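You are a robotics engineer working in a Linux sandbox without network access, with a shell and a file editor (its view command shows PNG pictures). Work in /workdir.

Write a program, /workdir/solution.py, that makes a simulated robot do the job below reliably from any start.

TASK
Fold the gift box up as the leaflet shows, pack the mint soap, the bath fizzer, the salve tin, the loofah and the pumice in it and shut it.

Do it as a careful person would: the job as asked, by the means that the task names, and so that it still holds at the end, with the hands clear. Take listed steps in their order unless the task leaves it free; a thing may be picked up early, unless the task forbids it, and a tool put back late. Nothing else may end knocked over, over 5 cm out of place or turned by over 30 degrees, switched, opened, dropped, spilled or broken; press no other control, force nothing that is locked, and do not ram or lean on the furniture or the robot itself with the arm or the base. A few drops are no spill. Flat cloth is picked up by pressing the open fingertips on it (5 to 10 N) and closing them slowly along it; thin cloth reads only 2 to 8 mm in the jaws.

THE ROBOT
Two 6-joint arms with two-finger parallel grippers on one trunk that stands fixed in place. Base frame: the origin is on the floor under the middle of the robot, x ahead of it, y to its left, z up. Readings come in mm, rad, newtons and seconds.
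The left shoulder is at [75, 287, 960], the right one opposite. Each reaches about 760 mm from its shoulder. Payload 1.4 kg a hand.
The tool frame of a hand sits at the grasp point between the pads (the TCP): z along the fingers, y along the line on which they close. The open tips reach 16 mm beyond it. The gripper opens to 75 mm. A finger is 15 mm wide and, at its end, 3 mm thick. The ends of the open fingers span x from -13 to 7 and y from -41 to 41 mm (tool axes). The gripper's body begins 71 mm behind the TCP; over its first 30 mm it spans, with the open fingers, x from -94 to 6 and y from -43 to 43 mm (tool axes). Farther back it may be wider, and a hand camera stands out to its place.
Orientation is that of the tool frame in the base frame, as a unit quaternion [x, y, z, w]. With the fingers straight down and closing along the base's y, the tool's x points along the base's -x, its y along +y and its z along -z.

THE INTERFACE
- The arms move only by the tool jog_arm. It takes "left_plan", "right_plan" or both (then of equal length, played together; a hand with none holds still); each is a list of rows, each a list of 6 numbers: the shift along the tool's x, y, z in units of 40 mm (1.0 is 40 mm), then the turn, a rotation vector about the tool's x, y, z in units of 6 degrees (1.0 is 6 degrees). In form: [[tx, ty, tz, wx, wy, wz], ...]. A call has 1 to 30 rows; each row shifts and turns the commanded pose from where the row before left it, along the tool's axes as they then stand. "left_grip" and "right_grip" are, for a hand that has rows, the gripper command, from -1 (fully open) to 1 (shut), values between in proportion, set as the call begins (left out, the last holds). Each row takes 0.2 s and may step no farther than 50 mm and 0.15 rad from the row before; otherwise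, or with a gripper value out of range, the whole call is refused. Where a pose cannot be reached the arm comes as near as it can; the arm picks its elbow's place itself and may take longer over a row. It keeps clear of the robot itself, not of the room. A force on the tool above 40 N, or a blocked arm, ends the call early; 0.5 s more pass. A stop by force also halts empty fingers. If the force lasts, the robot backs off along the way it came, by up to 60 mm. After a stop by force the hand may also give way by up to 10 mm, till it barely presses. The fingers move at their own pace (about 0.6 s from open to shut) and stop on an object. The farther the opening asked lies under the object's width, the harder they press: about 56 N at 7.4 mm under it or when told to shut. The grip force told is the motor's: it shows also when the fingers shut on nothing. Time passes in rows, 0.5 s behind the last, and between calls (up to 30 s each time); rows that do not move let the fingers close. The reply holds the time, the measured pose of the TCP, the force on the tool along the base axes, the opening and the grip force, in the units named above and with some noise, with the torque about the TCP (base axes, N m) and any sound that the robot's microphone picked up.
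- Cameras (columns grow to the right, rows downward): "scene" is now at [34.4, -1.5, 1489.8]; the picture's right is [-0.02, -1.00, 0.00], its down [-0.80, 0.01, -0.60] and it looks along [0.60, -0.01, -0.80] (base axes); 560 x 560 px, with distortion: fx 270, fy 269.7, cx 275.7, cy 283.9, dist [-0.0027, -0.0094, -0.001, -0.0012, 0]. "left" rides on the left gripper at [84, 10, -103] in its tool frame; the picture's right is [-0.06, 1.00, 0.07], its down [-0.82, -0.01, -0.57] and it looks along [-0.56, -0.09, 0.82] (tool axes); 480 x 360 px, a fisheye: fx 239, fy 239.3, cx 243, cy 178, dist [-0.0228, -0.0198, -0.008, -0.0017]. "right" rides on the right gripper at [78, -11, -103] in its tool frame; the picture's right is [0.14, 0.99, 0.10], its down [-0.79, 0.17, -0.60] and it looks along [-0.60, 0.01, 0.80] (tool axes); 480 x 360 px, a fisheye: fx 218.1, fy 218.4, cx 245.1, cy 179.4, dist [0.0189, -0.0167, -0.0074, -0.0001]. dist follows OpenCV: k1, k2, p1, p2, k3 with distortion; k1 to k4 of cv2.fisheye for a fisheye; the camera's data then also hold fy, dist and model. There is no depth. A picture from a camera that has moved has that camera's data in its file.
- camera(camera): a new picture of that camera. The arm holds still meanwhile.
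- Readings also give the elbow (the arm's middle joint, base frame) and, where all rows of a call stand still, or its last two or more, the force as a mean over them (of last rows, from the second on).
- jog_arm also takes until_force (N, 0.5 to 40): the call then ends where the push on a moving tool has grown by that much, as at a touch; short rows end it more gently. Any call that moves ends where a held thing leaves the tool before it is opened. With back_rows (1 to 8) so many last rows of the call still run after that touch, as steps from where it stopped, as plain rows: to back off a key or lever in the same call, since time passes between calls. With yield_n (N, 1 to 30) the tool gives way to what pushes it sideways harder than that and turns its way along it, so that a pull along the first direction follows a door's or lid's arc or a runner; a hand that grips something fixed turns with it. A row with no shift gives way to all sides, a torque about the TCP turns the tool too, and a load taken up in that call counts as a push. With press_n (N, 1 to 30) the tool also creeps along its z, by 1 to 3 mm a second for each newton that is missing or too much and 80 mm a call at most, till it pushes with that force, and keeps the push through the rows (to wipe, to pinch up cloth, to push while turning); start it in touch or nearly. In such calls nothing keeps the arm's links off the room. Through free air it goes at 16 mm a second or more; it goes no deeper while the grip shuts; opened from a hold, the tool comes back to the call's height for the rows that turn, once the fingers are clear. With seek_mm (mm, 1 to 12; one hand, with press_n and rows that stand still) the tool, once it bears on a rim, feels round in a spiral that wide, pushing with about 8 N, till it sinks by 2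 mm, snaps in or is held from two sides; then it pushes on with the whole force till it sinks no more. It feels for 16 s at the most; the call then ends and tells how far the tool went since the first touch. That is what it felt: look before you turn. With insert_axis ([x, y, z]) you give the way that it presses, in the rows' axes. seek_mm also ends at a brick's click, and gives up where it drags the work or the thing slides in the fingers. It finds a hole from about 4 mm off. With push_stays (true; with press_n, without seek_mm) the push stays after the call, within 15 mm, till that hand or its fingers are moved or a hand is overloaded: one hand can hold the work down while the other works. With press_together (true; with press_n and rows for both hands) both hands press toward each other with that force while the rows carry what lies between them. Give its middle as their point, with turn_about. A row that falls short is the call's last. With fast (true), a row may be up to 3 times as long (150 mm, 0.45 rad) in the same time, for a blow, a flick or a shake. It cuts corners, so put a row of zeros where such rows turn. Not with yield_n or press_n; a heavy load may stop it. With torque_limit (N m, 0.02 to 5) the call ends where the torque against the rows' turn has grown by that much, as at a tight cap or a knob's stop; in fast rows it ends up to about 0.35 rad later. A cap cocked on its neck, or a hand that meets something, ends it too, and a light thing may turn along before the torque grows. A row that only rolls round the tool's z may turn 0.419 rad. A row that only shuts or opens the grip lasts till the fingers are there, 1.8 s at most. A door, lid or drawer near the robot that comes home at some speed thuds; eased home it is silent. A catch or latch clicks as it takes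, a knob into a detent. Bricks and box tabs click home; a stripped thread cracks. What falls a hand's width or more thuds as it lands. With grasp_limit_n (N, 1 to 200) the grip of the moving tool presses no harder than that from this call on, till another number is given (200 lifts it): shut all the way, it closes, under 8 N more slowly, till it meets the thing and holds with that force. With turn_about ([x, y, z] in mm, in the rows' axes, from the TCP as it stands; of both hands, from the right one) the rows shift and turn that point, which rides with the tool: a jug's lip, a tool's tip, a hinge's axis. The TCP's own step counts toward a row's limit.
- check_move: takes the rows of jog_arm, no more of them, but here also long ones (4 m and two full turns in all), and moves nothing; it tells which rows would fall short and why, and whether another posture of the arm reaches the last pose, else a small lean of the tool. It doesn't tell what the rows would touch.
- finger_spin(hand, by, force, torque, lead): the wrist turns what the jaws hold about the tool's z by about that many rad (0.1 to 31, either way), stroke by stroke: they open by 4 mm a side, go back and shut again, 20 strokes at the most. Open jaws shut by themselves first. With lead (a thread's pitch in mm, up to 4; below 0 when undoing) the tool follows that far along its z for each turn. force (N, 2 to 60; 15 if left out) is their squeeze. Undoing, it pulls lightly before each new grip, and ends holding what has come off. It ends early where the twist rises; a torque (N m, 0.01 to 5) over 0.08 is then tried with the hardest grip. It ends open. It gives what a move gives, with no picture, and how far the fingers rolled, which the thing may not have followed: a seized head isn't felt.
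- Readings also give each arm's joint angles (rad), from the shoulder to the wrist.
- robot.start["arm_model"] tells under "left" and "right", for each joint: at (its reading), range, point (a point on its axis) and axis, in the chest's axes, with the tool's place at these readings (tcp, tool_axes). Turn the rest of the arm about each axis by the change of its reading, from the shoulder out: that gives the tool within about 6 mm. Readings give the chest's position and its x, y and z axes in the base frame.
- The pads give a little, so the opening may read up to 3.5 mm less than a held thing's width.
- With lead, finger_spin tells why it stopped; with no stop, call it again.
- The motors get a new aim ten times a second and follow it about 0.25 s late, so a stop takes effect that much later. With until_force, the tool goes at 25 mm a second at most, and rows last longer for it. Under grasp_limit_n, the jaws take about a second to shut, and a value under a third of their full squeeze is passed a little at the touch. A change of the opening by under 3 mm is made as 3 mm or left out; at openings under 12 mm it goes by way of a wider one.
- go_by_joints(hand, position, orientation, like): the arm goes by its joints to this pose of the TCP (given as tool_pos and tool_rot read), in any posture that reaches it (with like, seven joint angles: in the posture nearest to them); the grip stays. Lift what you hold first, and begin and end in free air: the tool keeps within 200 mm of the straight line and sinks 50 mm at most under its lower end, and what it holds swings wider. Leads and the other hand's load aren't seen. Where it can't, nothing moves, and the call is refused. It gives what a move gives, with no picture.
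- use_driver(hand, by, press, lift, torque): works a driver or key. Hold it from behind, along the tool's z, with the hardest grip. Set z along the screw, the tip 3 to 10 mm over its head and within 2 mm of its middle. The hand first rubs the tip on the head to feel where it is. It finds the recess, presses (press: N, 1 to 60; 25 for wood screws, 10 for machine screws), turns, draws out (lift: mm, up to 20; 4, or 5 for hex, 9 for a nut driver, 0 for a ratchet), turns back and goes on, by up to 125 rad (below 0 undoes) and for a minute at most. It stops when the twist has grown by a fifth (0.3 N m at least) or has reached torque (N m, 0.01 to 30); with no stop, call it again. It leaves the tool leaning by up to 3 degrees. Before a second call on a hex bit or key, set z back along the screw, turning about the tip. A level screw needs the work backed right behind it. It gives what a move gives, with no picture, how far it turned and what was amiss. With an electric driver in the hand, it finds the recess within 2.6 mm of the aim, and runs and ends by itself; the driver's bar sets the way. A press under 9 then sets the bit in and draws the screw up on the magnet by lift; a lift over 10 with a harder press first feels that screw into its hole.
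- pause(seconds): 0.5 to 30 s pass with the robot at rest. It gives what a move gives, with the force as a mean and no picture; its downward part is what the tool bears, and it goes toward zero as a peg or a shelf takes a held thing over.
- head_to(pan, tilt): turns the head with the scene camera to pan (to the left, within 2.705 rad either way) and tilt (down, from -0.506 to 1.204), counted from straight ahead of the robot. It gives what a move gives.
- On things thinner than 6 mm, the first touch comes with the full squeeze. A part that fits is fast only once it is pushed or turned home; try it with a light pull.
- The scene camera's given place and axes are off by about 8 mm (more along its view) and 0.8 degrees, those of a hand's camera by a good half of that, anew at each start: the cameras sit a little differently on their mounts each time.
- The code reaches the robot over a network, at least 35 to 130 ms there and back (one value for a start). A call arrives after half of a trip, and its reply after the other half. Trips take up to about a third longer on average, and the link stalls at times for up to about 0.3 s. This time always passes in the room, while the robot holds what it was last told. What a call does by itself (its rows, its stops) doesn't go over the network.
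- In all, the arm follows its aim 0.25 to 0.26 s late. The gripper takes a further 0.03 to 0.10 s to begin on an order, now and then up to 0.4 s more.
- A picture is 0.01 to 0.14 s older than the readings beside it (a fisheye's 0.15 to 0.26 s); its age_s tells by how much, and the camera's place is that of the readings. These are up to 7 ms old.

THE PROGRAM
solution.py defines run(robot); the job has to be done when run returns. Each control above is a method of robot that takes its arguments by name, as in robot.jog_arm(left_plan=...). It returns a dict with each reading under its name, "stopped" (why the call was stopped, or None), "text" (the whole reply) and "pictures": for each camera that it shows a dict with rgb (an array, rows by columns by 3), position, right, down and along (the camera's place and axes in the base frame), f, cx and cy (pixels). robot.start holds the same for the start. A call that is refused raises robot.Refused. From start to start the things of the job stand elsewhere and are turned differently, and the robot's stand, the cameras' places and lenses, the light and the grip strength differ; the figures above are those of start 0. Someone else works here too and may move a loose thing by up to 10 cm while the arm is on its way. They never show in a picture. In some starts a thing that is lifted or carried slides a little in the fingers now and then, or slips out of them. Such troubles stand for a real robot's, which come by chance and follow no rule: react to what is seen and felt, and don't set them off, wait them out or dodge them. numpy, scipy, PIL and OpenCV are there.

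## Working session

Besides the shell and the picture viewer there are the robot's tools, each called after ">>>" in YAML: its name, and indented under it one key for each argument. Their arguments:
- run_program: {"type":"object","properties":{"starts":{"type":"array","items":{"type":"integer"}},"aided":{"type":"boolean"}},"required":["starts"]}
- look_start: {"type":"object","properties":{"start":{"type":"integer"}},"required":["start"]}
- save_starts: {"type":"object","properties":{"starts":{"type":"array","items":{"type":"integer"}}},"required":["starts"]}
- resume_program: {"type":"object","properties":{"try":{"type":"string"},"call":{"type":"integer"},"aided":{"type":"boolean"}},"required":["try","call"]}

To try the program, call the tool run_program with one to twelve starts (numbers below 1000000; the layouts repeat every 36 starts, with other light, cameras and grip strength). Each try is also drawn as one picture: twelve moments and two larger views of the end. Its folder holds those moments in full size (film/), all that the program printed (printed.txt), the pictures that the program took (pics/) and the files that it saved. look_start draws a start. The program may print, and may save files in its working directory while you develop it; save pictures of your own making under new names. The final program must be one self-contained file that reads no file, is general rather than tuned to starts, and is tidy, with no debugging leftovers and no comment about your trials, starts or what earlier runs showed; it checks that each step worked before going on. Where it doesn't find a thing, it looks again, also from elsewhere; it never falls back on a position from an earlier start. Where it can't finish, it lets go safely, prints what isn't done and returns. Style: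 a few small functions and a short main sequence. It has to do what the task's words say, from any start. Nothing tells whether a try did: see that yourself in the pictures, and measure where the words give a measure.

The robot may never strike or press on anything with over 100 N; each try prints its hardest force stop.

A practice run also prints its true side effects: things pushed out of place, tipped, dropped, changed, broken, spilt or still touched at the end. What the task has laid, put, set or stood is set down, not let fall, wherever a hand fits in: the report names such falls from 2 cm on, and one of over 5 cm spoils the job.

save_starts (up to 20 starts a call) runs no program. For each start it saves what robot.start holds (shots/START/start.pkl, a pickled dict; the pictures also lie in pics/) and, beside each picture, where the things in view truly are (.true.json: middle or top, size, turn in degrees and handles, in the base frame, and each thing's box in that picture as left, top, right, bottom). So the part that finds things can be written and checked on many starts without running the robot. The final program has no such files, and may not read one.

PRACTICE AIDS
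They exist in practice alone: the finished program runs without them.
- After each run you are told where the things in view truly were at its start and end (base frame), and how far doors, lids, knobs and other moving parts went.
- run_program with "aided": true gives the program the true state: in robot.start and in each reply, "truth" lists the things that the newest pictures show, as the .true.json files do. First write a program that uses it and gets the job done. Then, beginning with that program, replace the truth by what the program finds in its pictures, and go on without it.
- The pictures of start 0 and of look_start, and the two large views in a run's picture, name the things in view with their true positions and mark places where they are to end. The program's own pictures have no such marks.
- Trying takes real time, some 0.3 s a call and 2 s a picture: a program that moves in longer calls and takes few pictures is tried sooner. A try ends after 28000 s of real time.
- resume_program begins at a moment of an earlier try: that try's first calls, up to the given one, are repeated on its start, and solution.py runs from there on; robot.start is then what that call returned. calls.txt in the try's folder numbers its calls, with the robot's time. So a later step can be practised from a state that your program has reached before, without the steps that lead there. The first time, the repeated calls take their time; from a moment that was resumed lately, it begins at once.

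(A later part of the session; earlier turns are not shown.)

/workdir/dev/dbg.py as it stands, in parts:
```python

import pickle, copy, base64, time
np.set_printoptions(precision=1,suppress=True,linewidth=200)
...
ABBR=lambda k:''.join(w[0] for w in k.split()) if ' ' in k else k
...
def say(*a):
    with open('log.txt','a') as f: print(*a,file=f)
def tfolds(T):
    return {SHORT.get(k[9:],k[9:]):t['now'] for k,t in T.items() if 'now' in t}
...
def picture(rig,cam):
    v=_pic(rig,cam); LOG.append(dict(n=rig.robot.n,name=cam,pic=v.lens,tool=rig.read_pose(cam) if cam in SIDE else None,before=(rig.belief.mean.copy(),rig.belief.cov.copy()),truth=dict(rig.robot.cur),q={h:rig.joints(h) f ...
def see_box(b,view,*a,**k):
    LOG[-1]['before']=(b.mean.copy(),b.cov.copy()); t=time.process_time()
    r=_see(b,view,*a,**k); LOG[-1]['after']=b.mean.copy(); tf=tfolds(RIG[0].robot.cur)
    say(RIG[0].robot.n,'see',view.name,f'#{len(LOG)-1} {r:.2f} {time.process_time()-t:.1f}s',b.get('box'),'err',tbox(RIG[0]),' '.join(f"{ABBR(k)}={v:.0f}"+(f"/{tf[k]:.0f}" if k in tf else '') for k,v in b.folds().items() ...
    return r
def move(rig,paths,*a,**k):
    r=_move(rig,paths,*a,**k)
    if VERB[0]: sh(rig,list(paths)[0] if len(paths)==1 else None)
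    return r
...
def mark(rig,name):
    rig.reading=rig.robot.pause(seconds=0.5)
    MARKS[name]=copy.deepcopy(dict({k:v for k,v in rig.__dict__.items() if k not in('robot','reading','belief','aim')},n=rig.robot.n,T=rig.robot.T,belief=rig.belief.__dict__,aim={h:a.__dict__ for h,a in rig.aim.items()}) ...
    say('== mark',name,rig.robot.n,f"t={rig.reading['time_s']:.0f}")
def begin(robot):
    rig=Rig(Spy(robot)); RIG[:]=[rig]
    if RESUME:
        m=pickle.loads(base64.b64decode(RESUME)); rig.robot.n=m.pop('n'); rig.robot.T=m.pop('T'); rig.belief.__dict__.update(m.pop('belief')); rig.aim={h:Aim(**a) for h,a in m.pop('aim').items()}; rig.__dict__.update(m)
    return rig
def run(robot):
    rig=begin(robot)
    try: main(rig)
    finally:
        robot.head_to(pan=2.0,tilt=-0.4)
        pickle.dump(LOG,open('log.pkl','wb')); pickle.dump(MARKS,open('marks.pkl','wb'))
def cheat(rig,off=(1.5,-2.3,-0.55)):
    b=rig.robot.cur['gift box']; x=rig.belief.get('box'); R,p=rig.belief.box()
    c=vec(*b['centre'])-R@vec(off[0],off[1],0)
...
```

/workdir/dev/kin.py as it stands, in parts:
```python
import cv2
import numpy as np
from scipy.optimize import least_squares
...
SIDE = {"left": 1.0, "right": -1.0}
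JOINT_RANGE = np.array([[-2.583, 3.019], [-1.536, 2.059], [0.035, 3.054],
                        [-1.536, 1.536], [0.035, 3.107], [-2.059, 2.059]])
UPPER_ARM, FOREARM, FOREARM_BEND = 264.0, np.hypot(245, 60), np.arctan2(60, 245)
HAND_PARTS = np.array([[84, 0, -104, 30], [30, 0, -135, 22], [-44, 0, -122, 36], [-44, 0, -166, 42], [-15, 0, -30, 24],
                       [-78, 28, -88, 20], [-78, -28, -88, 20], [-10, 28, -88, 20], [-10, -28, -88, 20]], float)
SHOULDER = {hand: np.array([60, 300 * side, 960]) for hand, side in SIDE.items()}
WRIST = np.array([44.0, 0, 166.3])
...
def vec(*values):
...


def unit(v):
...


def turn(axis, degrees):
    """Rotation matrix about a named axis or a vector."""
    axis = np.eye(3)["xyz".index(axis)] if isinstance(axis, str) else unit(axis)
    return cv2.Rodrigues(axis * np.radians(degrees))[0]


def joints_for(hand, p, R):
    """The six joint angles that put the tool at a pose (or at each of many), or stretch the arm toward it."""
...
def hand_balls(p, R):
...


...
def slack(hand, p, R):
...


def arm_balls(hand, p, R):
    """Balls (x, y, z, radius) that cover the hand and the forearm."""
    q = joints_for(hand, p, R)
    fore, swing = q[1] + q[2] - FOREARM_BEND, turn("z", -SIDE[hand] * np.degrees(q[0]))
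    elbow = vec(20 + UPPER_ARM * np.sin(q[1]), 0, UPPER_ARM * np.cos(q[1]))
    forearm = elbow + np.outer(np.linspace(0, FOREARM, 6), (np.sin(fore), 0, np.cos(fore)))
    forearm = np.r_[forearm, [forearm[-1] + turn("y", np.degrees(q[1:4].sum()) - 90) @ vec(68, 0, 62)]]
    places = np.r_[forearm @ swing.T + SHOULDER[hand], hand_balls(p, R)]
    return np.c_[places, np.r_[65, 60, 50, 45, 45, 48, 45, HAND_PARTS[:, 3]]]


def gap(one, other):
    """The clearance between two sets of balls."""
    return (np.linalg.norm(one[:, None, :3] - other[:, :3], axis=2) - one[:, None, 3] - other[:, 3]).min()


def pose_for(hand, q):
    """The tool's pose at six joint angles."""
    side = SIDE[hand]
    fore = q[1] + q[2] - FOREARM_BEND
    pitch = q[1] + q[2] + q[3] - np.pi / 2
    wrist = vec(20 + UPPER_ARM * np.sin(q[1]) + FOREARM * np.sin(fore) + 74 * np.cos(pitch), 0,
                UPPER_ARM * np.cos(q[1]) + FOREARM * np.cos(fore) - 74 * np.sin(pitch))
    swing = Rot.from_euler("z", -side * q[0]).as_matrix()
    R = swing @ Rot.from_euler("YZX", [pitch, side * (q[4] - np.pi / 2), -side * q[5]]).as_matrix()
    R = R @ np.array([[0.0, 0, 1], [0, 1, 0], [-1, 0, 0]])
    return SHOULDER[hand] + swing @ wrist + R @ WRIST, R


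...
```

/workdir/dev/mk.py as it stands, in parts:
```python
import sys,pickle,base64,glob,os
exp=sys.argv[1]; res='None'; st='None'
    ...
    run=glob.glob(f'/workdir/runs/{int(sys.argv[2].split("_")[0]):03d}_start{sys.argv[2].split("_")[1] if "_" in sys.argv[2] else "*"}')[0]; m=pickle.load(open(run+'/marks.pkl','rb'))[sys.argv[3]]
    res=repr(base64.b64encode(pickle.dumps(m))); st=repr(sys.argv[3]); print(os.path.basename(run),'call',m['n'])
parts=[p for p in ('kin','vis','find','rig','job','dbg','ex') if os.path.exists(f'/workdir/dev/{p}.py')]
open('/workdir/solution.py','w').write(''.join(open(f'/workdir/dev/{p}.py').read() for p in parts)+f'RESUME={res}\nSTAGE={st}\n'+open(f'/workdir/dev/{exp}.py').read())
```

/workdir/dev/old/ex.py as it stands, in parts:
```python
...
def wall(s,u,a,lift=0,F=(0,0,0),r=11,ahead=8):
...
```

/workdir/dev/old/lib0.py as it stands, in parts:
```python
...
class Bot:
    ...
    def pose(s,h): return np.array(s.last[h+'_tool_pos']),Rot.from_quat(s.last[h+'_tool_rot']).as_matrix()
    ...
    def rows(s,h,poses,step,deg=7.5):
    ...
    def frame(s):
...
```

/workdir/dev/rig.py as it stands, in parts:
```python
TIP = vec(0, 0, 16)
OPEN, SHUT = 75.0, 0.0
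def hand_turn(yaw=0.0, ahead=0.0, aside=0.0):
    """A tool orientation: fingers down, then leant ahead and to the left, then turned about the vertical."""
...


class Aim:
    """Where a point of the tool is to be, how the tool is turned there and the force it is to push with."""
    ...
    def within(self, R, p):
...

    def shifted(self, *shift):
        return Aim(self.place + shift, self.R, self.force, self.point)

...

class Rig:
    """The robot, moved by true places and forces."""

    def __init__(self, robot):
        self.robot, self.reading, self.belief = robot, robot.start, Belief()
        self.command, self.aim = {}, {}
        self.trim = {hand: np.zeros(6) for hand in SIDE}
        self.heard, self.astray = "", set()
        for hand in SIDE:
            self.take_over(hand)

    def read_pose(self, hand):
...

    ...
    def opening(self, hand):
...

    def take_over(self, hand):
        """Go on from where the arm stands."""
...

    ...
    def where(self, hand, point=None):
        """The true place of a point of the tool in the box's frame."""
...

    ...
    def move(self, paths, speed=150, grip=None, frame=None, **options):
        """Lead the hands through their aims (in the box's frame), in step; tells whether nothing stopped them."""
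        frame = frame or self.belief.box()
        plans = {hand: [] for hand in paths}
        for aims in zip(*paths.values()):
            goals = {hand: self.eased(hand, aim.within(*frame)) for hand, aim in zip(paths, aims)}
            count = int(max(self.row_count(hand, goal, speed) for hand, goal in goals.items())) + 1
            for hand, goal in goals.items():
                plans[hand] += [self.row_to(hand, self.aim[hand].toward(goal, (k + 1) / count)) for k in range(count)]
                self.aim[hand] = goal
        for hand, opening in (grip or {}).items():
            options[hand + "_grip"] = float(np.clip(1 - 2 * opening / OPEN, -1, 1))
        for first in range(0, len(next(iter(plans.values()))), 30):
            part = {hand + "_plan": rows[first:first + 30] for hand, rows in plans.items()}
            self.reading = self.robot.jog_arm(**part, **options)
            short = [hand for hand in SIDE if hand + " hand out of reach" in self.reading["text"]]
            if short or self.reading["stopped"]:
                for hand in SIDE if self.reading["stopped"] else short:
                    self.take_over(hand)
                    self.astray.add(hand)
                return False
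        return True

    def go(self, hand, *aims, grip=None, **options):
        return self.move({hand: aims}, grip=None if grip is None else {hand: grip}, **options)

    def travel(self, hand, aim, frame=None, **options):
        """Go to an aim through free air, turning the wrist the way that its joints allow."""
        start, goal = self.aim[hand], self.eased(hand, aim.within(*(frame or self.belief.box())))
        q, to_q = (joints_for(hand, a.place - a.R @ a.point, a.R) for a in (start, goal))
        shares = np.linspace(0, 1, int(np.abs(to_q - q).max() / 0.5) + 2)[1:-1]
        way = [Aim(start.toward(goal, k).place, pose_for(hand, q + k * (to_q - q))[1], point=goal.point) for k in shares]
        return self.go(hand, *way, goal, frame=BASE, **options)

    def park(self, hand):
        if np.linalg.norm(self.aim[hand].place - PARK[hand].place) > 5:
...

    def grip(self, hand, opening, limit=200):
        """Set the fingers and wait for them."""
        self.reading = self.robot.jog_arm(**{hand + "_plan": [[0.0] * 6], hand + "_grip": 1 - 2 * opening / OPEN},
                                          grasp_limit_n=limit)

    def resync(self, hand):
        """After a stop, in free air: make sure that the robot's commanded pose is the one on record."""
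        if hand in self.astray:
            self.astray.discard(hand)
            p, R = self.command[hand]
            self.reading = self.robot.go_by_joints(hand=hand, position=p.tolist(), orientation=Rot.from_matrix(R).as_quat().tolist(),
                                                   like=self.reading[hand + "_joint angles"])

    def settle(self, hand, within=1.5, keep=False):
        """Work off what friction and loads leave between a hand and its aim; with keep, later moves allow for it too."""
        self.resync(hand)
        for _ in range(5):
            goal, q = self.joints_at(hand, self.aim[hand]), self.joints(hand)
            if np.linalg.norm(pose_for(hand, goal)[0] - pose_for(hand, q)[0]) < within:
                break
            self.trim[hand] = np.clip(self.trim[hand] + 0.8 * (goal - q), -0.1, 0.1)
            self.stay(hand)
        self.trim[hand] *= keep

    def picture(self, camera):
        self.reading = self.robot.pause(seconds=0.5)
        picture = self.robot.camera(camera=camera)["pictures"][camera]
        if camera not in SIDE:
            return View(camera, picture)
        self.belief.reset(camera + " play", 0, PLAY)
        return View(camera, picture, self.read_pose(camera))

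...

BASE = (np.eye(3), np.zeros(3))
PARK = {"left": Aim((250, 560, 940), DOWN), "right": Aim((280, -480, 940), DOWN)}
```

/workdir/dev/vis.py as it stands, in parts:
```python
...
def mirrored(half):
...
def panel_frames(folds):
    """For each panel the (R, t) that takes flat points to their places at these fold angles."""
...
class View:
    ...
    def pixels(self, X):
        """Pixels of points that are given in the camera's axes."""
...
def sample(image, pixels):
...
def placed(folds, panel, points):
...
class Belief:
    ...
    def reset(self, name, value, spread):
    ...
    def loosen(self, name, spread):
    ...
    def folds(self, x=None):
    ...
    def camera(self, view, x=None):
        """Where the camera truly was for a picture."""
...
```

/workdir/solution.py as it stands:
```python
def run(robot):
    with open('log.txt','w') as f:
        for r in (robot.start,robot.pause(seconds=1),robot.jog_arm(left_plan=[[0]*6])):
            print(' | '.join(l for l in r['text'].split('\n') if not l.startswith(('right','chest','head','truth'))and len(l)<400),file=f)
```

View /tmp/a.png

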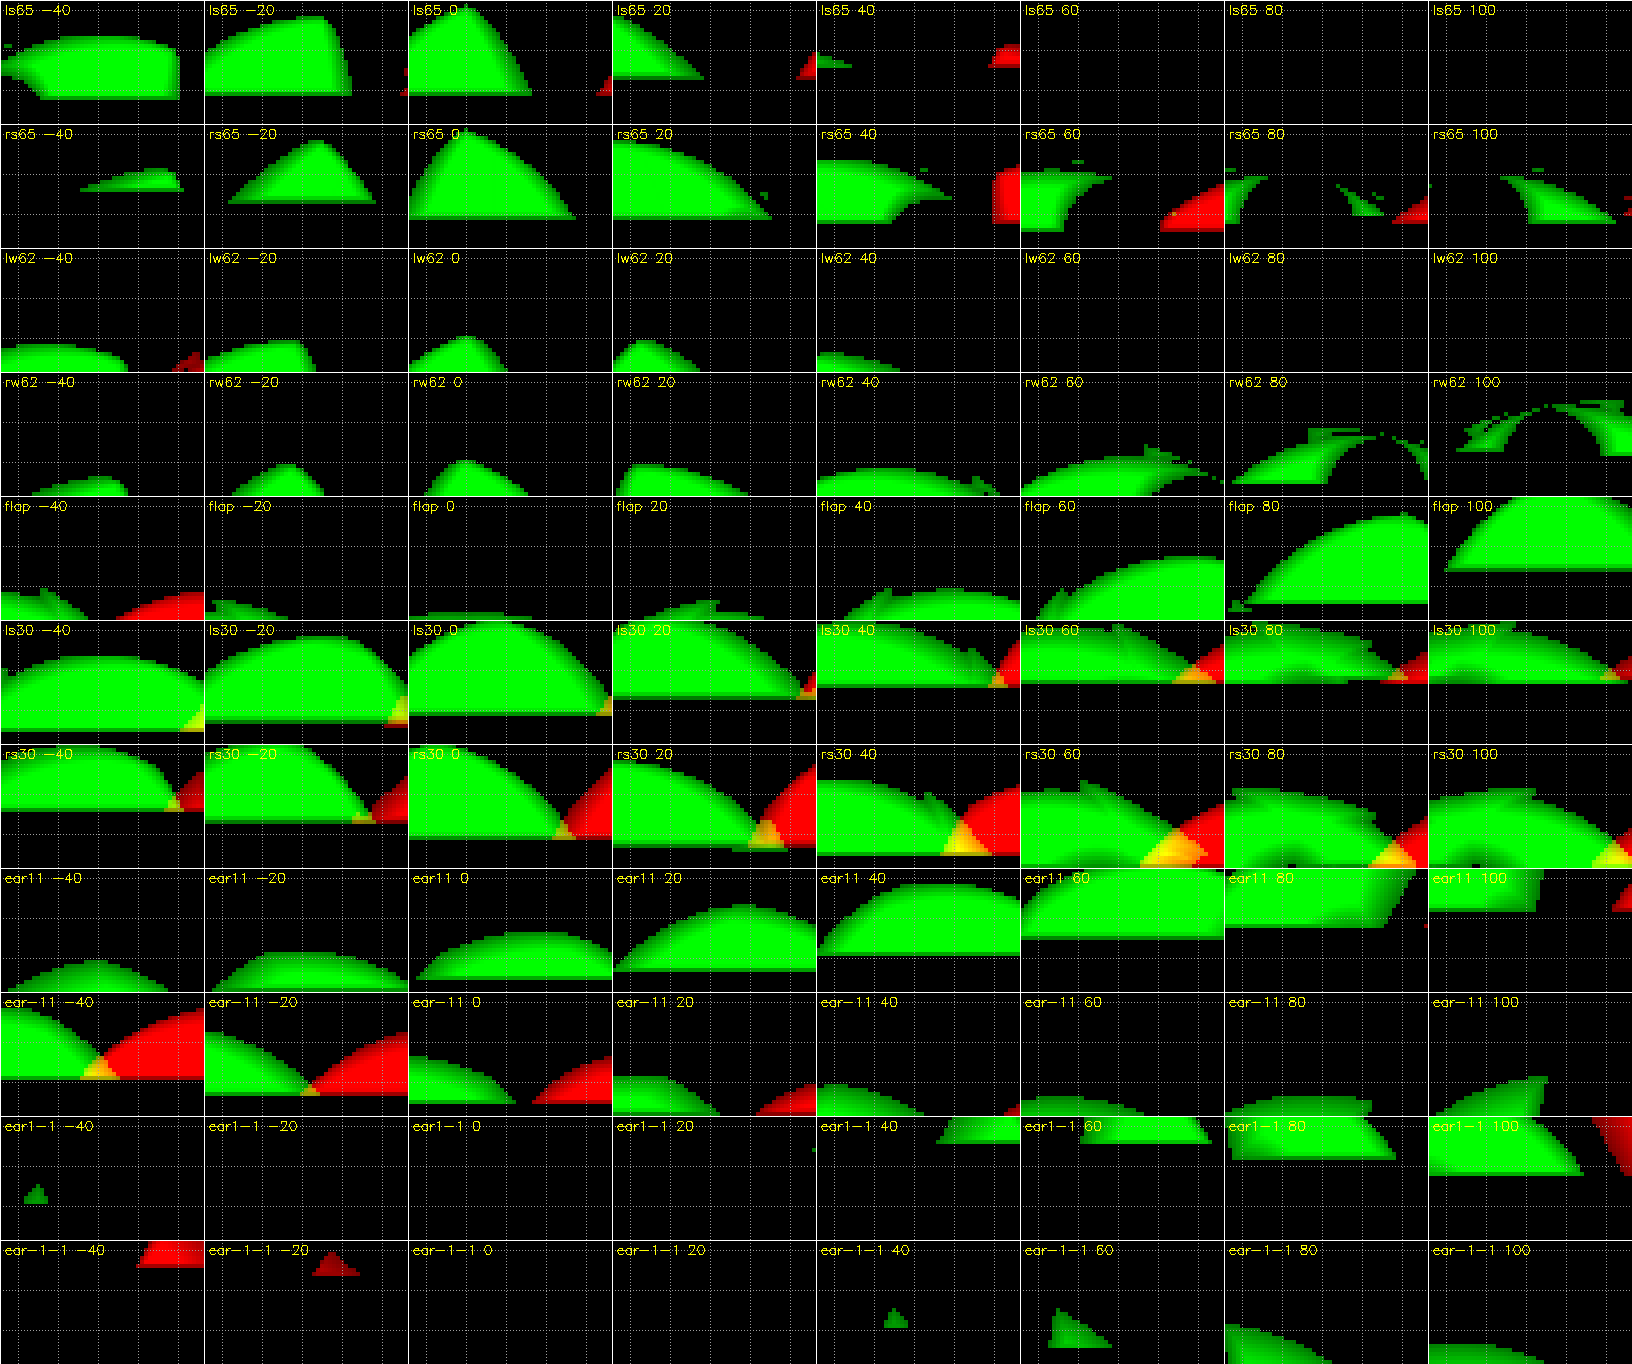

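```bash
cd /workdir
python3 - <<'E'
s=open('dev/kin.py').read()
i=s.index('def arm_balls'); j=s.index('def pose_for')
s=s[:i]+'''def arm_balls(hand, p, R):
    """The middles of balls that cover the forearm and the hand."""
    q = np.moveaxis(joints_for(hand, p, R), -1, 0)[..., None]
    fore, pitch, swing = q[1] + q[2] - FOREARM_BEND, q[1] + q[2] + q[3] - np.pi / 2, -SIDE[hand] * q[0]
    along, motor = FOREARM * vec(0, 0.2, 0.4, 0.6, 0.8, 1, 1), vec(0, 0, 0, 0, 0, 0, 92)
    out = 20 + UPPER_ARM * np.sin(q[1]) + along * np.sin(fore) + motor * np.cos(pitch - 0.74)
    up = UPPER_ARM * np.cos(q[1]) + along * np.cos(fore) - motor * np.sin(pitch - 0.74)
    forearm = np.stack([out * np.cos(swing), out * np.sin(swing), up], -1) + SHOULDER[hand]
    return np.concatenate([forearm, hand_balls(p, R)], -2)


def gap(one, other):
    """The clearance between the balls of two arms."""
    apart = np.linalg.norm(one[..., None, :] - other[..., None, :, :], axis=-1)
    return (apart - ARM_RADII[:, None] - ARM_RADII).min((-1, -2))


'''+s[j:]
s=s.replace("SHOULDER = {","ARM_RADII = np.r_[65, 60, 50, 45, 45, 48, 45, HAND_PARTS[:, 3]]\nSHOULDER = {",1)
s=s.replace('''def turn(axis''','''def sin(degrees):
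    return np.sin(np.radians(degrees))


def cos(degrees):
    return np.cos(np.radians(degrees))


def turn(axis''',1)
s=s.replace('import cv2\n','from functools import partial\nfrom itertools import product\n\nimport cv2\n',1).replace('JOINT_RANGE =','OTHER = {"left": "right", "right": "left"}\nJOINT_RANGE =',1)
open('dev/kin.py','w').write(s)

s=open('dev/rig.py').read()
s=s.replace('''class Rig:
''','''class Stopped(Exception):
    """A motion could not be carried through."""


class Unfinished(Exception):
    """The job cannot go on."""


class Rig:
''',1)
i=s.index('        for first in range(0, len(next'); j=s.index('    def go(')
s=s[:i]+'''        for first in range(0, len(next(iter(plans.values()))), 30):
            part = {hand + "_plan": rows[first:first + 30] for hand, rows in plans.items()}
            if not self.note(self.robot.jog_arm(**part, **options)):
                return False
        return True

    def note(self, reading):
        """Take in a reply; tells whether the robot still holds the poses that it was sent to."""
        self.reading = reading
        self.heard += str(reading.get("heard", ""))
        lost = [hand for hand in SIDE
                if reading["stopped"] or hand + " hand out of reach" in reading["text"] or self.gave_up_push(hand)]
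        for hand in lost:
            self.take_over(hand)
        if reading["stopped"]:
            raise Stopped(reading["stopped"])
        return not lost

    def gave_up_push(self, hand):
        asked, felt = np.linalg.norm(self.aim[hand].force), np.linalg.norm(self.reading[hand + "_ft_force"])
        return asked > 15 and felt < 5 and np.linalg.norm(self.read_pose(hand)[0] - self.command[hand][0]) > 25

'''+s[j:]
s=s.replace('self.heard, self.astray = "", set()','self.heard, self.table = "", None')
i=s.index('    def grip('); j=s.index('        for _ in range(5):')
s=s[:i]+'''    def pause(self, seconds):
        self.note(self.robot.pause(seconds=seconds))

    def grip(self, hand, opening, limit=200):
        """Set the fingers and wait for them."""
        order = {hand + "_plan": [[0.0] * 6], hand + "_grip": float(np.clip(1 - 2 * opening / OPEN, -1, 1))}
        self.note(self.robot.jog_arm(**order, grasp_limit_n=limit))

    def resync(self, hand):
        """In free air: make sure that the robot's commanded pose is the one on record."""
        p, R = self.command[hand]
        try:
            self.note(self.robot.go_by_joints(hand=hand, position=p.tolist(), like=self.reading[hand + "_joint angles"],
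                                              orientation=Rot.from_matrix(R).as_quat().tolist()))
        except self.robot.Refused:
            pass

    def settle(self, hand, within=1.5, keep=False):
        """Work off what friction and loads leave between a hand and its aim; with keep, later moves allow for it too."""
'''+s[j:]
s=s.replace("self.reading = self.robot.pause(seconds=0.5)\n        picture","self.pause(0.5)\n        picture")
s=s.replace('''

BASE = (''','''
    def approach(self, hand, aim, opening=OPEN):
        """Come to where a motion begins and see from there how the box lies now."""
        self.travel(hand, aim, grip=opening, speed=220, grasp_limit_n=200)
        self.resync(hand)
        self.review(hand, 2)

    def review(self, hand, shift=8, folds=None):
        """Look how the box lies, which may have shifted; folds gives the likely (angle, spread) of those worked on."""
        self.belief.loosen("box", vec(1, 1, 0, 0.3) * shift)
        for name, (angle, spread) in (folds or {}).items():
            self.belief.reset(name, angle, spread)
        self.look(hand)

    def let_go(self):
        """Open the fingers a little and draw the hands back and up."""
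        for hand in SIDE:
            aim = self.aim[hand]
            self.trim[hand] *= 0
            if np.linalg.norm(aim.place - PARK[hand].place) > 60:
                self.grip(hand, self.opening(hand) + 20)
                self.go(hand, Aim(aim.place, aim.R, point=aim.point).shifted(*(vec(0, 0, 60) - 40 * aim.R[:, 2])), frame=BASE)


BASE = (''',1)
open('dev/rig.py','w').write(s)
E
cat > dev/find.py <<'E'


CELL = 4.0
MAP = np.stack(np.meshgrid(np.arange(100, 920, CELL), np.arange(-560, 800, CELL), indexing="ij"), -1)
BOARD = np.array(mirrored([(-120, 85), (120, 85)]), float)


def from_above(belief, view, places, height):
    """A picture's colours at (x, y) places of a level plane."""
    R, p = belief.camera(view)
    return sample(view.rgb, view.pixels((np.insert(places, 2, height, -1) - p) @ R))


def slopes(image, blur=1.0):
    smooth = cv2.GaussianBlur(image.astype(np.float32), (0, 0), blur)
    return np.array(np.gradient(smooth, axis=(0, 1)))


def drawn(outlines, shape, middle, heading):
    """A mask of outlines (mm) that are turned by a heading and laid about a cell."""
    mask = np.zeros(shape, np.uint8)
    for outline in outlines:
        cells = outline @ turn("z", heading)[:2, :2].T / CELL + middle
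        cv2.fillPoly(mask, [np.round(16 * cells[:, ::-1]).astype(np.int32)], 1, shift=4)
    return mask


def best_match(image, outlines, headings):
    """The x, y and heading at which outlines best enclose something bright on the map, and how well (up to 1)."""
    seen = slopes(image)
    seen /= np.linalg.norm(seen, axis=0) + 0.01 * (image.mean() + 25)
    best = (None, -1.0)
    for heading in headings:
        shape = slopes(drawn(outlines, (181, 181), 90, heading))
        score = sum(cv2.filter2D(a, -1, b, borderType=cv2.BORDER_CONSTANT) for a, b in zip(seen, shape))
        score /= np.linalg.norm(shape, axis=0).sum()
        cell = np.unravel_index(score.argmax(), score.shape)
        if score[cell] > best[1]:
            best = (vec(*MAP[cell], heading), score[cell])
    return best


def box_outlines(belief, view):
    """What the box's panels hide of the table from a camera, in the box's frame."""
    box_R, box_p = belief.box()
    eye = box_R.T @ (belief.camera(view)[1] - box_p)
    outlines = []
    for (_, _, _, outline), (R, t) in zip(PANELS.values(), panel_frames(belief.folds()).values()):
        rays = np.insert(vec(*outline), 2, CARD, 1) @ R.T + t - eye
        outlines.append((eye - rays * eye[2] / rays[:, 2:])[:, :2])
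    return outlines


def find_box(belief, view, headings):
    """Search a scene picture for the box, wherever it lies; tells the share of its outline that was met."""
    height = belief.get("box")[2]
    colours = from_above(belief, view, MAP, height)
    (x, y, heading), _ = best_match(colours[..., 2] - 0.4 * colours[..., 1], box_outlines(belief, view), headings)
    belief.mean[belief.at["box"]] = x, y, height, heading
    belief.loosen("box", (10, 10, 0, 2))
    return belief.see_box(view)


class Table:
    """What a scene picture tells of the room round the box: the table's top, the things on it and the treats' board."""

    def __init__(self, belief, view):
        x, y, height, heading = belief.get("box")
        colours = from_above(belief, view, MAP, height)
        self.board, _ = best_match(255 - colours[..., 0], [BOARD], range(0, 180, 3))
        box = self.mask(box_outlines(belief, view), (x, y, heading))
        sharp = np.linalg.norm(slopes(np.log(colours + 30), 0.8), axis=0).max(-1) > 0.035
        rims = cv2.dilate((sharp & (cv2.dilate(box, disc(4)) == 0)).astype(np.uint8), disc(2))
        _, regions = cv2.connectedComponents(cv2.erode(1 - rims, disc(3)), connectivity=4)
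        free = cv2.dilate((regions == np.median(regions[box > 0])).astype(np.uint8), disc(6))
        free &= 1 - self.mask([BOARD], self.board)
        top = cv2.fillConvexPoly(0 * free, cv2.convexHull(cv2.findNonZero(free)), 1)
        air = (top == 0) & (MAP[..., 0] < 330) & (self.mask([BOARD], self.board) == 0)
        self.inside, self.clear = (CELL * cv2.distanceTransform(a, cv2.DIST_L2, 5) for a in (top, free | air))

    @staticmethod
    def mask(outlines, place):
        return drawn(outlines, MAP.shape[:2], (vec(*place[:2]) - MAP[0, 0]) / CELL, place[2])

    @staticmethod
    def least(image, points, stations):
        """The lowest value of a map under points of the box, for each station (x, y, heading) of the box."""
        R, p = station_frames(stations, 0)
        cells = np.round(((points @ np.swapaxes(R, 1, 2) + p[:, None])[..., :2] - MAP[0, 0]) / CELL).astype(int)
        cells = np.clip(cells, 0, np.array(image.shape) - 1)
        return image[cells[..., 0], cells[..., 1]].min(1)


def disc(radius):
    return cv2.getStructuringElement(cv2.MORPH_ELLIPSE, (2 * radius + 1, 2 * radius + 1))


def station_frames(stations, height):
    R = Rot.from_rotvec(np.radians(stations[:, 2:]) * vec(0, 0, 1)).as_matrix()
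    return R, np.insert(stations[:, :2], 2, height, 1)
E
cat > dev/plan.py <<'E'


STATIONS = np.array(list(product(range(240, 481, 12), range(20, 401, 19), range(-40, 111, 10))), float)
ENOUGH, AMPLE = 6.0, 20.0


class Rehearsal:
    """Stands in for the rig and only notes where a motion takes the hands."""

    def __init__(self, motion):
        self.scenes = [{}]
        motion(self)

    def go(self, hand, *aims, **_):
        for aim in aims:
            self.scenes.append({**self.scenes[-1], hand: aim})

    def approach(self, hand, aim, *_):
        self.go(hand, aim)

    def park(self, hand):
        self.scenes.append({other: aim for other, aim in self.scenes[-1].items() if other != hand})

    def __getattr__(self, _):
        return lambda *_, **__: None

    travel = go


def leeway(rig, motion, stations):
    """How far (degrees or mm) the arms keep from their limits and from each other in a motion, at each station."""
    R, p = station_frames(stations, rig.belief.get("box")[2])
    least, scenes = np.full(len(stations), AMPLE), Rehearsal(motion).scenes
    for before, scene in zip(scenes, scenes[1:]):
        alive = np.nonzero(least > 0)[0]
        for hand, aim in scene.items():
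            if aim is not before.get(hand):
                least[alive] = np.minimum(least[alive], slack(hand, *aim.pose(R[alive], p[alive])))
    for scene in scenes:
        alive = np.nonzero(least > 0)[0]
        if len(scene) == 2 and len(alive):
            arms = [arm_balls(hand, *aim.pose(R[alive], p[alive])) for hand, aim in scene.items()]
            least[alive] = np.minimum(least[alive], gap(*arms))
    return least


def room_at(rig, stations, front=20):
    """How far the box keeps from other things and from tipping off the table, which it needs from u = front on."""
    rim = placed(rig.belief.folds(), RIM_PANEL[::3], RIM_POINT[::3])
    feet = np.array([(front, 60, 0), (front, -60, 0), (76, 60, 0), (76, -60, 0)], float)
    return np.minimum(rig.table.least(rig.table.clear, rim, stations) / 2, rig.table.least(rig.table.inside, feet, stations))


def station_now(rig):
    return rig.belief.get("box")[None, [0, 1, 3]]


def wall_grip(side, flip, ahead, u=10, height=29):
    """An aim that has a standing side wall between the fingers."""
    return Aim((u, 96.5 * SIDE[side], height), turn("y", -ahead) @ hand_turn(90 - 90 * flip))


def take_wall(rig, hand, grip, angle=90):
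    """Close a hand on a side wall."""
    above = grip.shifted(0, np.sign(grip.place[1]) * 40 * cos(angle), 0)
    rig.approach(hand, above.shifted(0, 0, 110 - grip.place[2]), 38)
    rig.go(hand, above.shifted(0, 0, 60 - grip.place[2]))
    rig.settle(hand, 3)
    rig.go(hand, above)
    rig.grip(hand, SHUT, 45)
    rig.check(hand, 1.0, 5.0)


def leave_wall(rig, hand, grip, folds=None):
    rig.grip(hand, 30)
    rig.go(hand, grip.shifted(0, 0, 110 - grip.place[2]))
    rig.review(hand, 6, {("left" if grip.place[1] > 0 else "right") + " side": (88, 4), **(folds or {})})


def carries(rig, start, ends):
    """For each end station the leeway of the best way to carry the box there from a start, and that (hand, side, grip)."""
    legs = [start + share * (ends - start) for share in np.linspace(0.2, 1, 5)]
    passable = np.min([room_at(rig, leg) for leg in legs], 0) >= min(room_at(rig, start)[0], 3)
    best, ways = np.zeros(len(ends)), np.full(len(ends), None)
    for hand, side, flip, ahead in product(SIDE, SIDE, (1, -1), (0, 15, -15, 30, -30)):
        grip = wall_grip(side, flip, ahead)

        def holding(rig):
            rig.go(hand, grip, grip.shifted(0, 0, 80))

        at_start = leeway(rig, holding, start)[0]
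        if rig.belief.folds()[side + " side"] > 55 and at_start > 0:
            score = np.min([leeway(rig, holding, leg) for leg in legs], 0).clip(max=at_start) * passable
            for k in np.nonzero(score > best + 1)[0]:
                best[k], ways[k] = score[k], (hand, side, grip)
    return best, ways


def carry(rig, hand, side, grip, station):
    """Lift the box a little by a side wall and set it down at a station."""
    rig.park(OTHER[hand])
    take_wall(rig, hand, grip, rig.belief.folds()[side + " side"])
    height, way = rig.belief.get("box")[2], np.linspace(station_now(rig)[0], station, 6)
    rig.go(hand, *[grip.shifted(0, 0, 6).within(*frame) for frame in zip(*station_frames(way, height))], frame=BASE, speed=120)
    rig.belief.mean[rig.belief.at["box"]] = np.insert(station, 2, height)
    rig.go(hand, grip)
    leave_wall(rig, hand, grip)


def bring_box(rig, steps, front):
    """Carry the box toward where the first step, and as many as may be of the next ones, can be done."""
    stations = STATIONS[room_at(rig, STATIONS, front) > 3]
    least, score = room_at(rig, stations, front).clip(max=AMPLE), np.zeros(len(stations))
    for ways in steps:
        alive = np.nonzero(least > 3)[0]
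        if len(alive):
            least[alive] = np.minimum(least[alive], np.max([leeway(rig, way, stations[alive]) for way in ways], 0) - 4)
        score += np.where(least > 3, least, 0) * (3 if ways is steps[0] else 1)
    direct, ways = carries(rig, station_now(rig), STATIONS)
    for target in stations[score > 0][np.argsort(-score[score > 0] + 0.002 * np.linalg.norm(
            (stations[score > 0] - station_now(rig)) * (1, 1, 3), axis=1))][:40]:
        both = np.where((STATIONS == target).all(1), direct, 0)
        if both.max() < ENOUGH:
            both = np.minimum(direct, carries(rig, target[None], STATIONS)[0])
        if both.max() > 1:
            return carry(rig, *ways[both.argmax()], STATIONS[both.argmax()])
    raise Unfinished("there is no room to work on the box")


def perform(rig, ways, *later, front=-20):
    """Do a step in the best of its ways, moving the box first if none is within reach; tells whether it ran through."""
    try:
        for _ in range(4):
            scores = [leeway(rig, way, station_now(rig))[0] - 0.01 * k for k, way in enumerate(ways)]
            if max(scores) >= ENOUGH and room_at(rig, station_now(rig), front)[0] > 0:
                way = ways[np.argmax(scores)]
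                rig.park(OTHER[next(iter(next(filter(None, Rehearsal(way).scenes))))])
                way(rig)
                return True
            bring_box(rig, [ways, *later], front)
    except Stopped:
        recover(rig)
    return False


def recover(rig):
    """Let go, take the hands out of the way and find the box again."""
    rig.let_go()
    for hand in SIDE:
        rig.park(hand)
    find_box(rig.belief, rig.picture("scene"), rig.belief.get("box")[3] + np.arange(-60, 61, 3))
E
cat > dev/job.py <<'E'


HINGES = {"left side": ((0, 96.5), (0, 1), 49.5), "right side": ((0, -96.5), (0, -1), 49.5),
          "left wing": ((205, 91.5), (0, 1), 40.8), "right wing": ((205, -91.5), (0, -1), 40.8),
          "flap": ((268.5, 0), (1, 0), 40.5)}
SETTING_TIME = 10


def astride(name, flip, inset, tilt, opening=OPEN, press=0, lift=0, share=0):
    """An aim across a hinge, tilted inward about the inner fingertip, which stands so far inside the hinge."""
    hinge, out = (vec(*part, 0) for part in HINGES[name][:2])
    down = vec(0, 0, -1)
    R = turn(np.cross(down, out), tilt) @ np.array([np.cross(flip * out, down), flip * out, down]).T
    along = vec(0, flip * share, 0)
    return Aim(hinge - inset * out + (0, 0, CARD + lift) + R @ along, R, press * down, TIP + along - (0, flip * (opening / 2 + 3), 0))


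def lift_edge(rig, hand, flip, name, angle):
    """Start a crease: one finger holds the card down, the other catches the panel's edge, and the hand tilts."""
    width = HINGES[name][2]
    at, share = partial(astride, name, flip, 73 - width * cos(angle)), 12 * (angle < 6)
    rig.approach(hand, at(-2.3, lift=70))
    rig.go(hand, at(-2.3, lift=6 + width * sin(angle)))
    rig.settle(hand)
    rig.go(hand, at(-2.3), at(-2.3, press=24, share=share), speed=60)
    rig.go(hand, at(-2.3, 70, 24, share=share), grip=50, grasp_limit_n=17)
    rig.go(hand, at(30, 56, 24))
    rig.go(hand, at(33, press=8), grip=OPEN, speed=80)
    rig.go(hand, at(0, press=3), at(0), at(0, lift=70))
    rig.review(hand, 8, {name: (15 + angle, 12)})


def bend_over(rig, hand, flip, name, angle, tilt):
    """Pinch a raised panel and hold it bent beyond the upright, since card springs back."""
    at, slant = partial(astride, name, flip, 5), np.interp(angle, (45, 75), (-15, 0))
    rig.approach(hand, at(-2.3, lift=70))
    rig.go(hand, at(-2.3, lift=12 + 50 * sin(angle)).shifted(*-vec(*HINGES[name][1], 0) * (15 + slant)))
    rig.settle(hand)
    rig.go(hand, at(slant / 2, 56, lift=7).shifted(*-vec(*HINGES[name][1], 0) * (15 + slant)), grip=56)
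    rig.go(hand, at(slant, 30, lift=8), at(slant, 3, lift=2), at(slant, 3, 3, 2), grip=SHUT, grasp_limit_n=40)
    rig.grip(hand, SHUT, 40)
    rig.go(hand, at(0, 3, 5), at(tilt, 3, 6))
    rig.pause(SETTING_TIME)
    rig.go(hand, at(0, 3, 3), at(0, 3))
    rig.grip(hand, 30)
    rig.go(hand, at(0, 3, lift=70))
    rig.review(hand, 12, {name: (0.58 * (90 + tilt), 12)})


def crease_ways(name, angle, tilt):
    motion = partial(lift_edge, angle=max(angle, 0)) if angle < 22 else partial(bend_over, angle=angle, tilt=tilt)
    return [partial(motion, hand=hand, flip=flip, name=name) for hand, flip in product(SIDE, (1, -1))]


def crease(rig, name, least, tilt, later=(), front=-20):
    """Work on a panel until it stands at least so far up by itself."""
    for _ in range(9):
        angle = rig.belief.folds()[name]
        if angle >= least:
            return
        perform(rig, crease_ways(name, angle, tilt + 3 * (angle > 70)), crease_ways(name, 30, tilt), *later, front=front)
    raise Unfinished(f"the {name} does not stay up")


def hold_down(rig, hand, spot):
    """Pin the box to the table with shut fingertips."""
    rig.park(OTHER[hand])
    rig.approach(hand, spot.shifted(0, 0, 90), SHUT)
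    rig.go(hand, spot.shifted(0, 0, 17), spot, Aim(spot.place, spot.R, (0, 0, -18)))


def let_up(rig, hand, spot):
    rig.go(hand, spot, spot.shifted(*(vec(0, 0, 50) - 50 * spot.R[:, 2])))
    rig.park(hand)


def spot(u, v, *orientation):
    return Aim((u, v, CARD), hand_turn(*orientation))


def turn_ear(rig, hand, held, side, end, passes):
    """Pinch an ear and turn it in beyond the square, in passes (flip, from, to) that the wrist can make."""
    s, e = SIDE[side], 1 if end == "back" else -1

    def at(flip, angle, lead=0, lift=0):
        yaw = 90 - 90 * e * flip - s * e * (angle + lead)
        return Aim((e * (73.2 + 38 * cos(angle)), s * (96.5 - 38 * sin(angle)), 28 + lift), hand_turn(yaw))

    hold_down(rig, OTHER[hand], held)
    for flip, start, most in passes:
        rest = min(0.56 * most, 85)
        rig.approach(hand, at(flip, start, 30, 55), 44)
        rig.go(hand, at(flip, start, 30, 28))
        rig.settle(hand, 3)
        rig.go(hand, at(flip, start, 30))
        rig.go(hand, at(flip, start + 30), grip=12, speed=30)
        rig.grip(hand, SHUT, 25)
        rig.go(hand, *[at(flip, angle) for angle in np.linspace(start + 30, most, 6)[1:]])
        rig.pause(SETTING_TIME if most > 120 else 2)
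        rig.go(hand, *[at(flip, angle) for angle in np.linspace(most, rest, 4)[1:]])
        rig.grip(hand, 24)
        rig.go(hand, at(flip, rest, lift=55))
        rig.review(hand, 5, {f"{side} {end} ear": (rest, 10), side + " side": (89, 3)})
    rig.park(hand)
    let_up(rig, OTHER[hand], held)


def ear_ways(side, end, angle):
    s = SIDE[side]
    holds = [("right", spot(-10, -10 * s, 10, 10, 35)), ("left", spot(-10, -10 * s, -10, 10, -35)),
             ("right", spot(-160, -50 * s, 0, 35)), ("right", spot(-160, -50 * s, 45, 35)), ("right", spot(-160, -60, 90, 35)),
             ("right", spot(200, -110, 20, 35)), ("right", spot(200, -110, 60, 35))]
    plans = [[(flip, angle, 150)] for flip in (1, -1)]
    plans += [[(flip, angle, 100), (-flip, 56, 150)] for flip in (1, -1) if angle < 40]
    return [partial(turn_ear, hand=OTHER[holder], held=held, side=side, end=end, passes=passes)
            for passes in plans for holder, held in holds]


def pitched(aim, u, degrees, lift):
    """An aim as it lies when the box is tipped about its floor's edge at u."""
    R, edge = turn("y", degrees), vec(u, 0, 0)
    return aim.within(R, edge - R @ edge + (0, 0, lift))


def tip_over(rig, hand, grip, name, degrees, lift, seconds):
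    """Start the front or back wall's crease by tipping the box over it, against the table."""
    u = np.sign(degrees) * 76.5
    take_wall(rig, hand, grip)
    rig.go(hand, pitched(grip, u, degrees / 2, lift / 2), pitched(grip, u, degrees, lift))
    rig.pause(seconds)
    rig.go(hand, pitched(grip, u, degrees / 2, lift / 2), grip)
    leave_wall(rig, hand, grip, {name: (20, 8)})


def tip_ways(name):
    u, height, leans, degrees, lift, seconds = (-35, 12, (-18, -8, -28), -48, 8, 4) if name == "front" else (10, 20, (38, 28), 66, 1, 8)
    return [partial(tip_over, hand=hand, grip=wall_grip(side, 1, lean, u, height), name=name, degrees=degrees, lift=lift, seconds=seconds)
            for hand, side, lean in product(SIDE, SIDE, leans)]


def roll_front(rig, hand, held, flip):
    """Raise the front wall, roll the inner wall over the ears and press its tabs home."""
    def fork(finger, u, w, tilt, opening, push=0, press=0, lean=8):
        across = finger * opening / 2 + 2 * (finger > 0)
        return Aim((u, 45 * flip, w), hand_turn(-90 * flip, lean, flip * tilt), (push, 0, -press), TIP + (0, flip * across, 0))

    outer, inner, middle = (partial(fork, finger) for finger in (-1, 1, 0))
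    hold_down(rig, OTHER[hand], held)
    rig.travel(hand, outer(-150, 110, 0, OPEN).shifted(0, 140 * flip, 0), grip=OPEN)
    rig.approach(hand, outer(-181, 110, 0, OPEN))
    rig.go(hand, outer(-181, 14, 2, OPEN))
    rig.go(hand, outer(-168, 22, 10, OPEN, 2), outer(-148, 42, 20, OPEN, 3), outer(-118, 56, 22, OPEN, 3), speed=80)
    rig.go(hand, outer(-98, 65, 15, 50, 2), outer(-80, 68, 12, 50, 2.5), grip=50)
    rig.pause(3)
    rig.go(hand, outer(-135, 52, 15, 50), outer(-160, 75, 5, 50), outer(-160, 115, 0, 50))
    rig.go(hand, inner(-155, 115, 0, 0), inner(-155, 62, 0, 0), grip=SHUT)
    rig.go(hand, inner(-135, 68, 10, 0, 1), speed=80)
    rig.go(hand, inner(-105, 83, 18, 42, 2), inner(-75, 88, 25, 42, 3), inner(-55, 82, 30, 42, 6, 3),
           inner(-42, 68, 30, 42, 3, 6), inner(-40, 53, 20, 42, 0, 7), speed=80, grip=42)
    rig.go(hand, outer(-82, 30, 8, 42, 0, 8), outer(-81, 18, 3, 42, 0, 6), speed=80)
    rig.grip(hand, 27)
    rig.go(hand, outer(-80, 8, 0, 27, 1, 6))
    rig.go(hand, middle(-72, 8, 1, 0))
    rig.grip(hand, SHUT)
    let_up(rig, OTHER[hand], held)
    rig.grip(hand, SHUT, 9)
    rig.go(hand, middle(-73.2, 11, 0, 0, 0, 8, 0), middle(-73.2, 11, 0, 0, 0, 8, -21))
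    rig.go(hand, middle(-73.2, 9, 0, 0, 0, 14, -22))
    rig.go(hand, middle(-73.2, 11, 0, 0, 0, 0, -21))
    rig.grip(hand, 30)
    rig.go(hand, middle(-73.2, 110, 0, 0))
    rig.review(hand, 8, {name: (90, 1) for name in FOLDS if "front" in name or "side" in name or name in ("top", "inner")})


def roll_ways():
    return [partial(roll_front, hand=hand, flip=flip, held=held) for hand, flip in product(SIDE, (1, -1))
            for held in (spot(25, -10 * flip, 30 * flip, 15, 33 * flip), spot(25, -10 * flip, 0, 10, 35 * flip),
                         spot(10, -10 * flip, -90 * SIDE[hand], 10, -32 * SIDE[hand]))]


def shut_lid(rig, hand, flip, back):
    """One hand forks the front wall, as a stop and as a shoehorn for the flap; the other brings the lid over."""
    s, helper = SIDE[hand], OTHER[hand]

    def horn(tilt, opening, press=0, lift=0, out=0):
        return Aim((-68.5 - out, -10 * flip, 52.5 + lift), turn("y", -tilt) @ hand_turn(-90 * flip, 3), (0, 0, -press),
                   (0, flip * opening / 2, 7))

    def on_lid(back, lid, push=0, press=0):
        (R, t), lean = panel_frames({"back": back, "lid": lid})["lid"], hand_turn(-90 * s, 10, -22 * s)
        if back + lid < 65:
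            return Aim(R @ vec(270, 0, 0) + t, lean, (-push, 0, 0), (0, -4 * s, -2))
        return Aim(R @ vec(250, 0, 0) + t, lean, R @ vec(0, 0, push) - (0, 0, press), (0, -2 * s, 16))

    rig.approach(helper, horn(45, 30, lift=70), 30)
    rig.go(helper, horn(45, 30, lift=25))
    rig.settle(helper)
    rig.go(helper, horn(45, 30), horn(45, 30, 4))
    rig.go(helper, horn(45, 22, 5), grip=22)
    rig.travel(hand, on_lid(back, 0).shifted(35, 0, 70), grip=SHUT)
    rig.resync(hand)
    rig.go(hand, on_lid(back, 0).shifted(35, 0, 0))
    rig.go(hand, *[on_lid(angle, 0, 3) for angle in np.linspace(back + 5, 60, 3)], speed=80)
    rig.go(hand, on_lid(75, 0, 2), on_lid(90, 0, 1.5), on_lid(90, 12, 1.5), speed=80)
    rig.go(hand, *[on_lid(88, angle, 1, 0.5) for angle in (30, 42, 52)], speed=60)
    rig.go(hand, on_lid(87, 62, 1, 1), on_lid(87, 70, 1, 1), speed=60)
    rig.go(helper, horn(32, 22, 5), horn(20, 22, 5), speed=60)
    rig.go(hand, on_lid(87, 77, 2, 2), on_lid(87, 84, 2, 2), speed=50)
    rig.go(helper, horn(25, 22), horn(25, 22, lift=30, out=16), speed=60)
    rig.go(helper, horn(25, 22, lift=70, out=70))
    rig.go(hand, on_lid(90, 90, 0, 4), on_lid(90, 90, 0, 12), speed=50)
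    rig.pause(SETTING_TIME)
    rig.go(hand, on_lid(90, 90), on_lid(90, 90).shifted(0, 0, 130))
    rig.review(helper, 15, {"back": (88, 2), "lid": (90, 15), "flap": (86, 3)})


def shut_ways(back=20):
    return [partial(shut_lid, hand=hand, flip=flip, back=back) for hand, flip in product(SIDE, (1, -1))]


def survey(rig):
    """Find the blank and the free room round it, and learn the arms' and cameras' errors from looks at it."""
    rig.move({hand: [PARK[hand]] for hand in SIDE}, frame=BASE)
    rig.note(rig.robot.head_to(pan=0.2, tilt=1.1))
    rig.belief.reset("box", (390, 150, 740, 0), (10, 10, 8, 2))
    view = rig.picture("scene")
    if find_box(rig.belief, view, range(-150, 210, 3)) < 0.5:
        raise Unfinished("the box's blank was not found")
    for hand in SIDE:
        calibrate(rig, hand)
    rig.table = Table(rig.belief, view)


def calibrate(rig, hand):
    s, (_, middle) = SIDE[hand], rig.belief.box()
    toward = (middle - SHOULDER[hand]) * (1, 1, 0)
    near = middle - unit(toward) * max(np.linalg.norm(toward) - 480, 0)
    for x, y, z, *orientation in ((-10, 0, 130, -20, 0, 0), (0, 40, 70, -80, 10, 0), (0, 70, 70, 0, 5, -30)):
        place = vec(max(near[0], 330), *near[1:]) + (x, s * y, z)
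        rig.travel(hand, Aim(place, hand_turn(*vec(*orientation) * (s, 1, s))), BASE, speed=220)
        rig.look(hand)
    rig.park(hand)
E
python3 - <<'E'
s=open('/workdir/dev/rig.py').read()
s=s.replace('''    def shifted(''','''    def pose(self, R, p):
        """The tool's pose for this aim in a frame, or in each of many."""
        return R @ (self.place - self.R @ self.point) + p, R @ self.R

    def shifted(''',1)
s=s.replace('''    def resync(''','''    def check(self, hand, least, most):
        """Make sure that the fingers hold something of such a width."""
        if not least <= self.opening(hand) <= most:
            raise Stopped("the fingers missed")

    def resync(''',1)
open('/workdir/dev/rig.py','w').write(s)
s=open('/workdir/dev/mk.py').read()
s=s.replace("'rig','job','dbg','ex'","'rig','plan','job','pack','dbg'")
open('/workdir/dev/mk.py','w').write(s)
s=open('/workdir/dev/dbg.py').read()
s=s.replace("        robot.head_to(pan=2.0,tilt=-0.4)\n","")
s=s.replace("not in('robot','reading','belief','aim')},n=","not in('robot','reading','belief','aim','table')},table=rig.table and {k:np.asarray(v).clip(-999,255).astype(np.uint8) if k!='board' else v for k,v in rig.table.__dict__.items()},n=")
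s=s.replace("rig.__dict__.update(m)","t=m.pop('table'); rig.table=Table.__new__(Table); rig.table.__dict__.update({k:v.astype(float) for k,v in (t or {}).items()}); rig.__dict__.update(m)")
s=s.replace("pickle.loads(base64.b64decode(RESUME))","pickle.loads(zlib.decompress(base64.b64decode(RESUME)))").replace("import pickle,","import zlib, traceback, pickle,")
s=s.replace("    try: main(rig)\n","    try: main(rig)\n    except Exception: say(traceback.format_exc()[-700:])\n")
s+='''CHEAT=[0]
_look=Rig.look; _perform=perform; _carry=carry; _pause=Rig.pause; _recover=recover
def truth_in(rig):
    if CHEAT[0]:
        if 'gift box' in rig.robot.cur: cheat(rig,LAST.setdefault('off',(0,0,0)))
        for k,a in tfolds(rig.robot.T).items(): rig.belief.reset(k,a,0)
def look(rig,cam,*a):
    r=_look(rig,cam,*a) if not CHEAT[0] else rig.picture(cam) and True
    truth_in(rig); return r
def recover(rig):
    say('RECOVER'); _recover(rig); truth_in(rig)
def carry(rig,hand,side,grip,station):
    say(rig.robot.n,'carry',hand,side,station_now(rig)[0],'->',station); v=VERB[0]; VERB[0]=0; _carry(rig,hand,side,grip,station); VERB[0]=v
def told(way):
    def f(rig):
        if isinstance(rig,Rig): say(rig.robot.n,'DO',way.func.__name__,*[np.round(v.place[:2]).astype(int) if isinstance(v,Aim) else round(v) if isinstance(v,float) else np.round(v).astype(int).tolist() if isinstance(v,list) else v for v in way.keywords.values()],'@',np.round(station_now(rig)[0]).astype(int))
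        way(rig)
        if isinstance(rig,Rig): say('     ->',changes(rig))
    return f
def changes(rig):
    d={k:v for k,v in sorted(tfolds(rig.robot.T).items()) if abs(v-LAST.get(k,0))>1}; LAST.update(d); return ' '.join(f'{ABBR(k)}={v:.0f}' for k,v in d.items())
def perform(rig,ways,*a,**k): return _perform(rig,[told(w) for w in ways],*a,**k)
def pause(rig,s):
    _pause(rig,s)
    if s>1: say('     held',changes(rig))
Rig.look=look; Rig.pause=pause
'''
open('/workdir/dev/dbg.py','w').write(s)
s=open('/workdir/dev/mk.py').read()
s=s.replace("import sys,","import zlib,sys,").replace("b64encode(pickle.dumps(m))","b64encode(zlib.compress(pickle.dumps(m)))")
open('/workdir/dev/mk.py','w').write(s)
E
cat > dev/e1.py <<'E'
def main(rig):
    order=[None,'survey','sides','ears','tip','roll','wings','flap','back','shut']; at=lambda n:order.index(STAGE)<order.index(n)
    VERB[0]=0; DES[0]=80
    if at('survey'):
        survey(rig); b=rig.robot.T['gift box']; R,p=rig.belief.box(); d=R.T@(vec(*b['centre'])-p)
        rig.off=(d[0],d[1],b['yaw']+90-rig.belief.get('box')[3]); mark(rig,'survey')
    CHEAT[0]=1; LAST['off']=rig.off
    if at('sides'):
        crease(rig,'left side',55,40)
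        for s in SIDE: crease(rig,s+' side',87,65,[crease_ways('right side',30,65)])
        mark(rig,'sides')
    if at('ears'):
        E=list(product(SIDE,('back','front')))
        for k,(s,e) in enumerate(E):
            perform(rig,ear_ways(s,e,rig.belief.folds()[f'{s} {e} ear']),*[ear_ways(*x,-20) for x in E[k+1:]])
        mark(rig,'ears')
E
python3 dev/mk.py e1 && python3 -m py_compile solution.py
```

```text
(no output)
```

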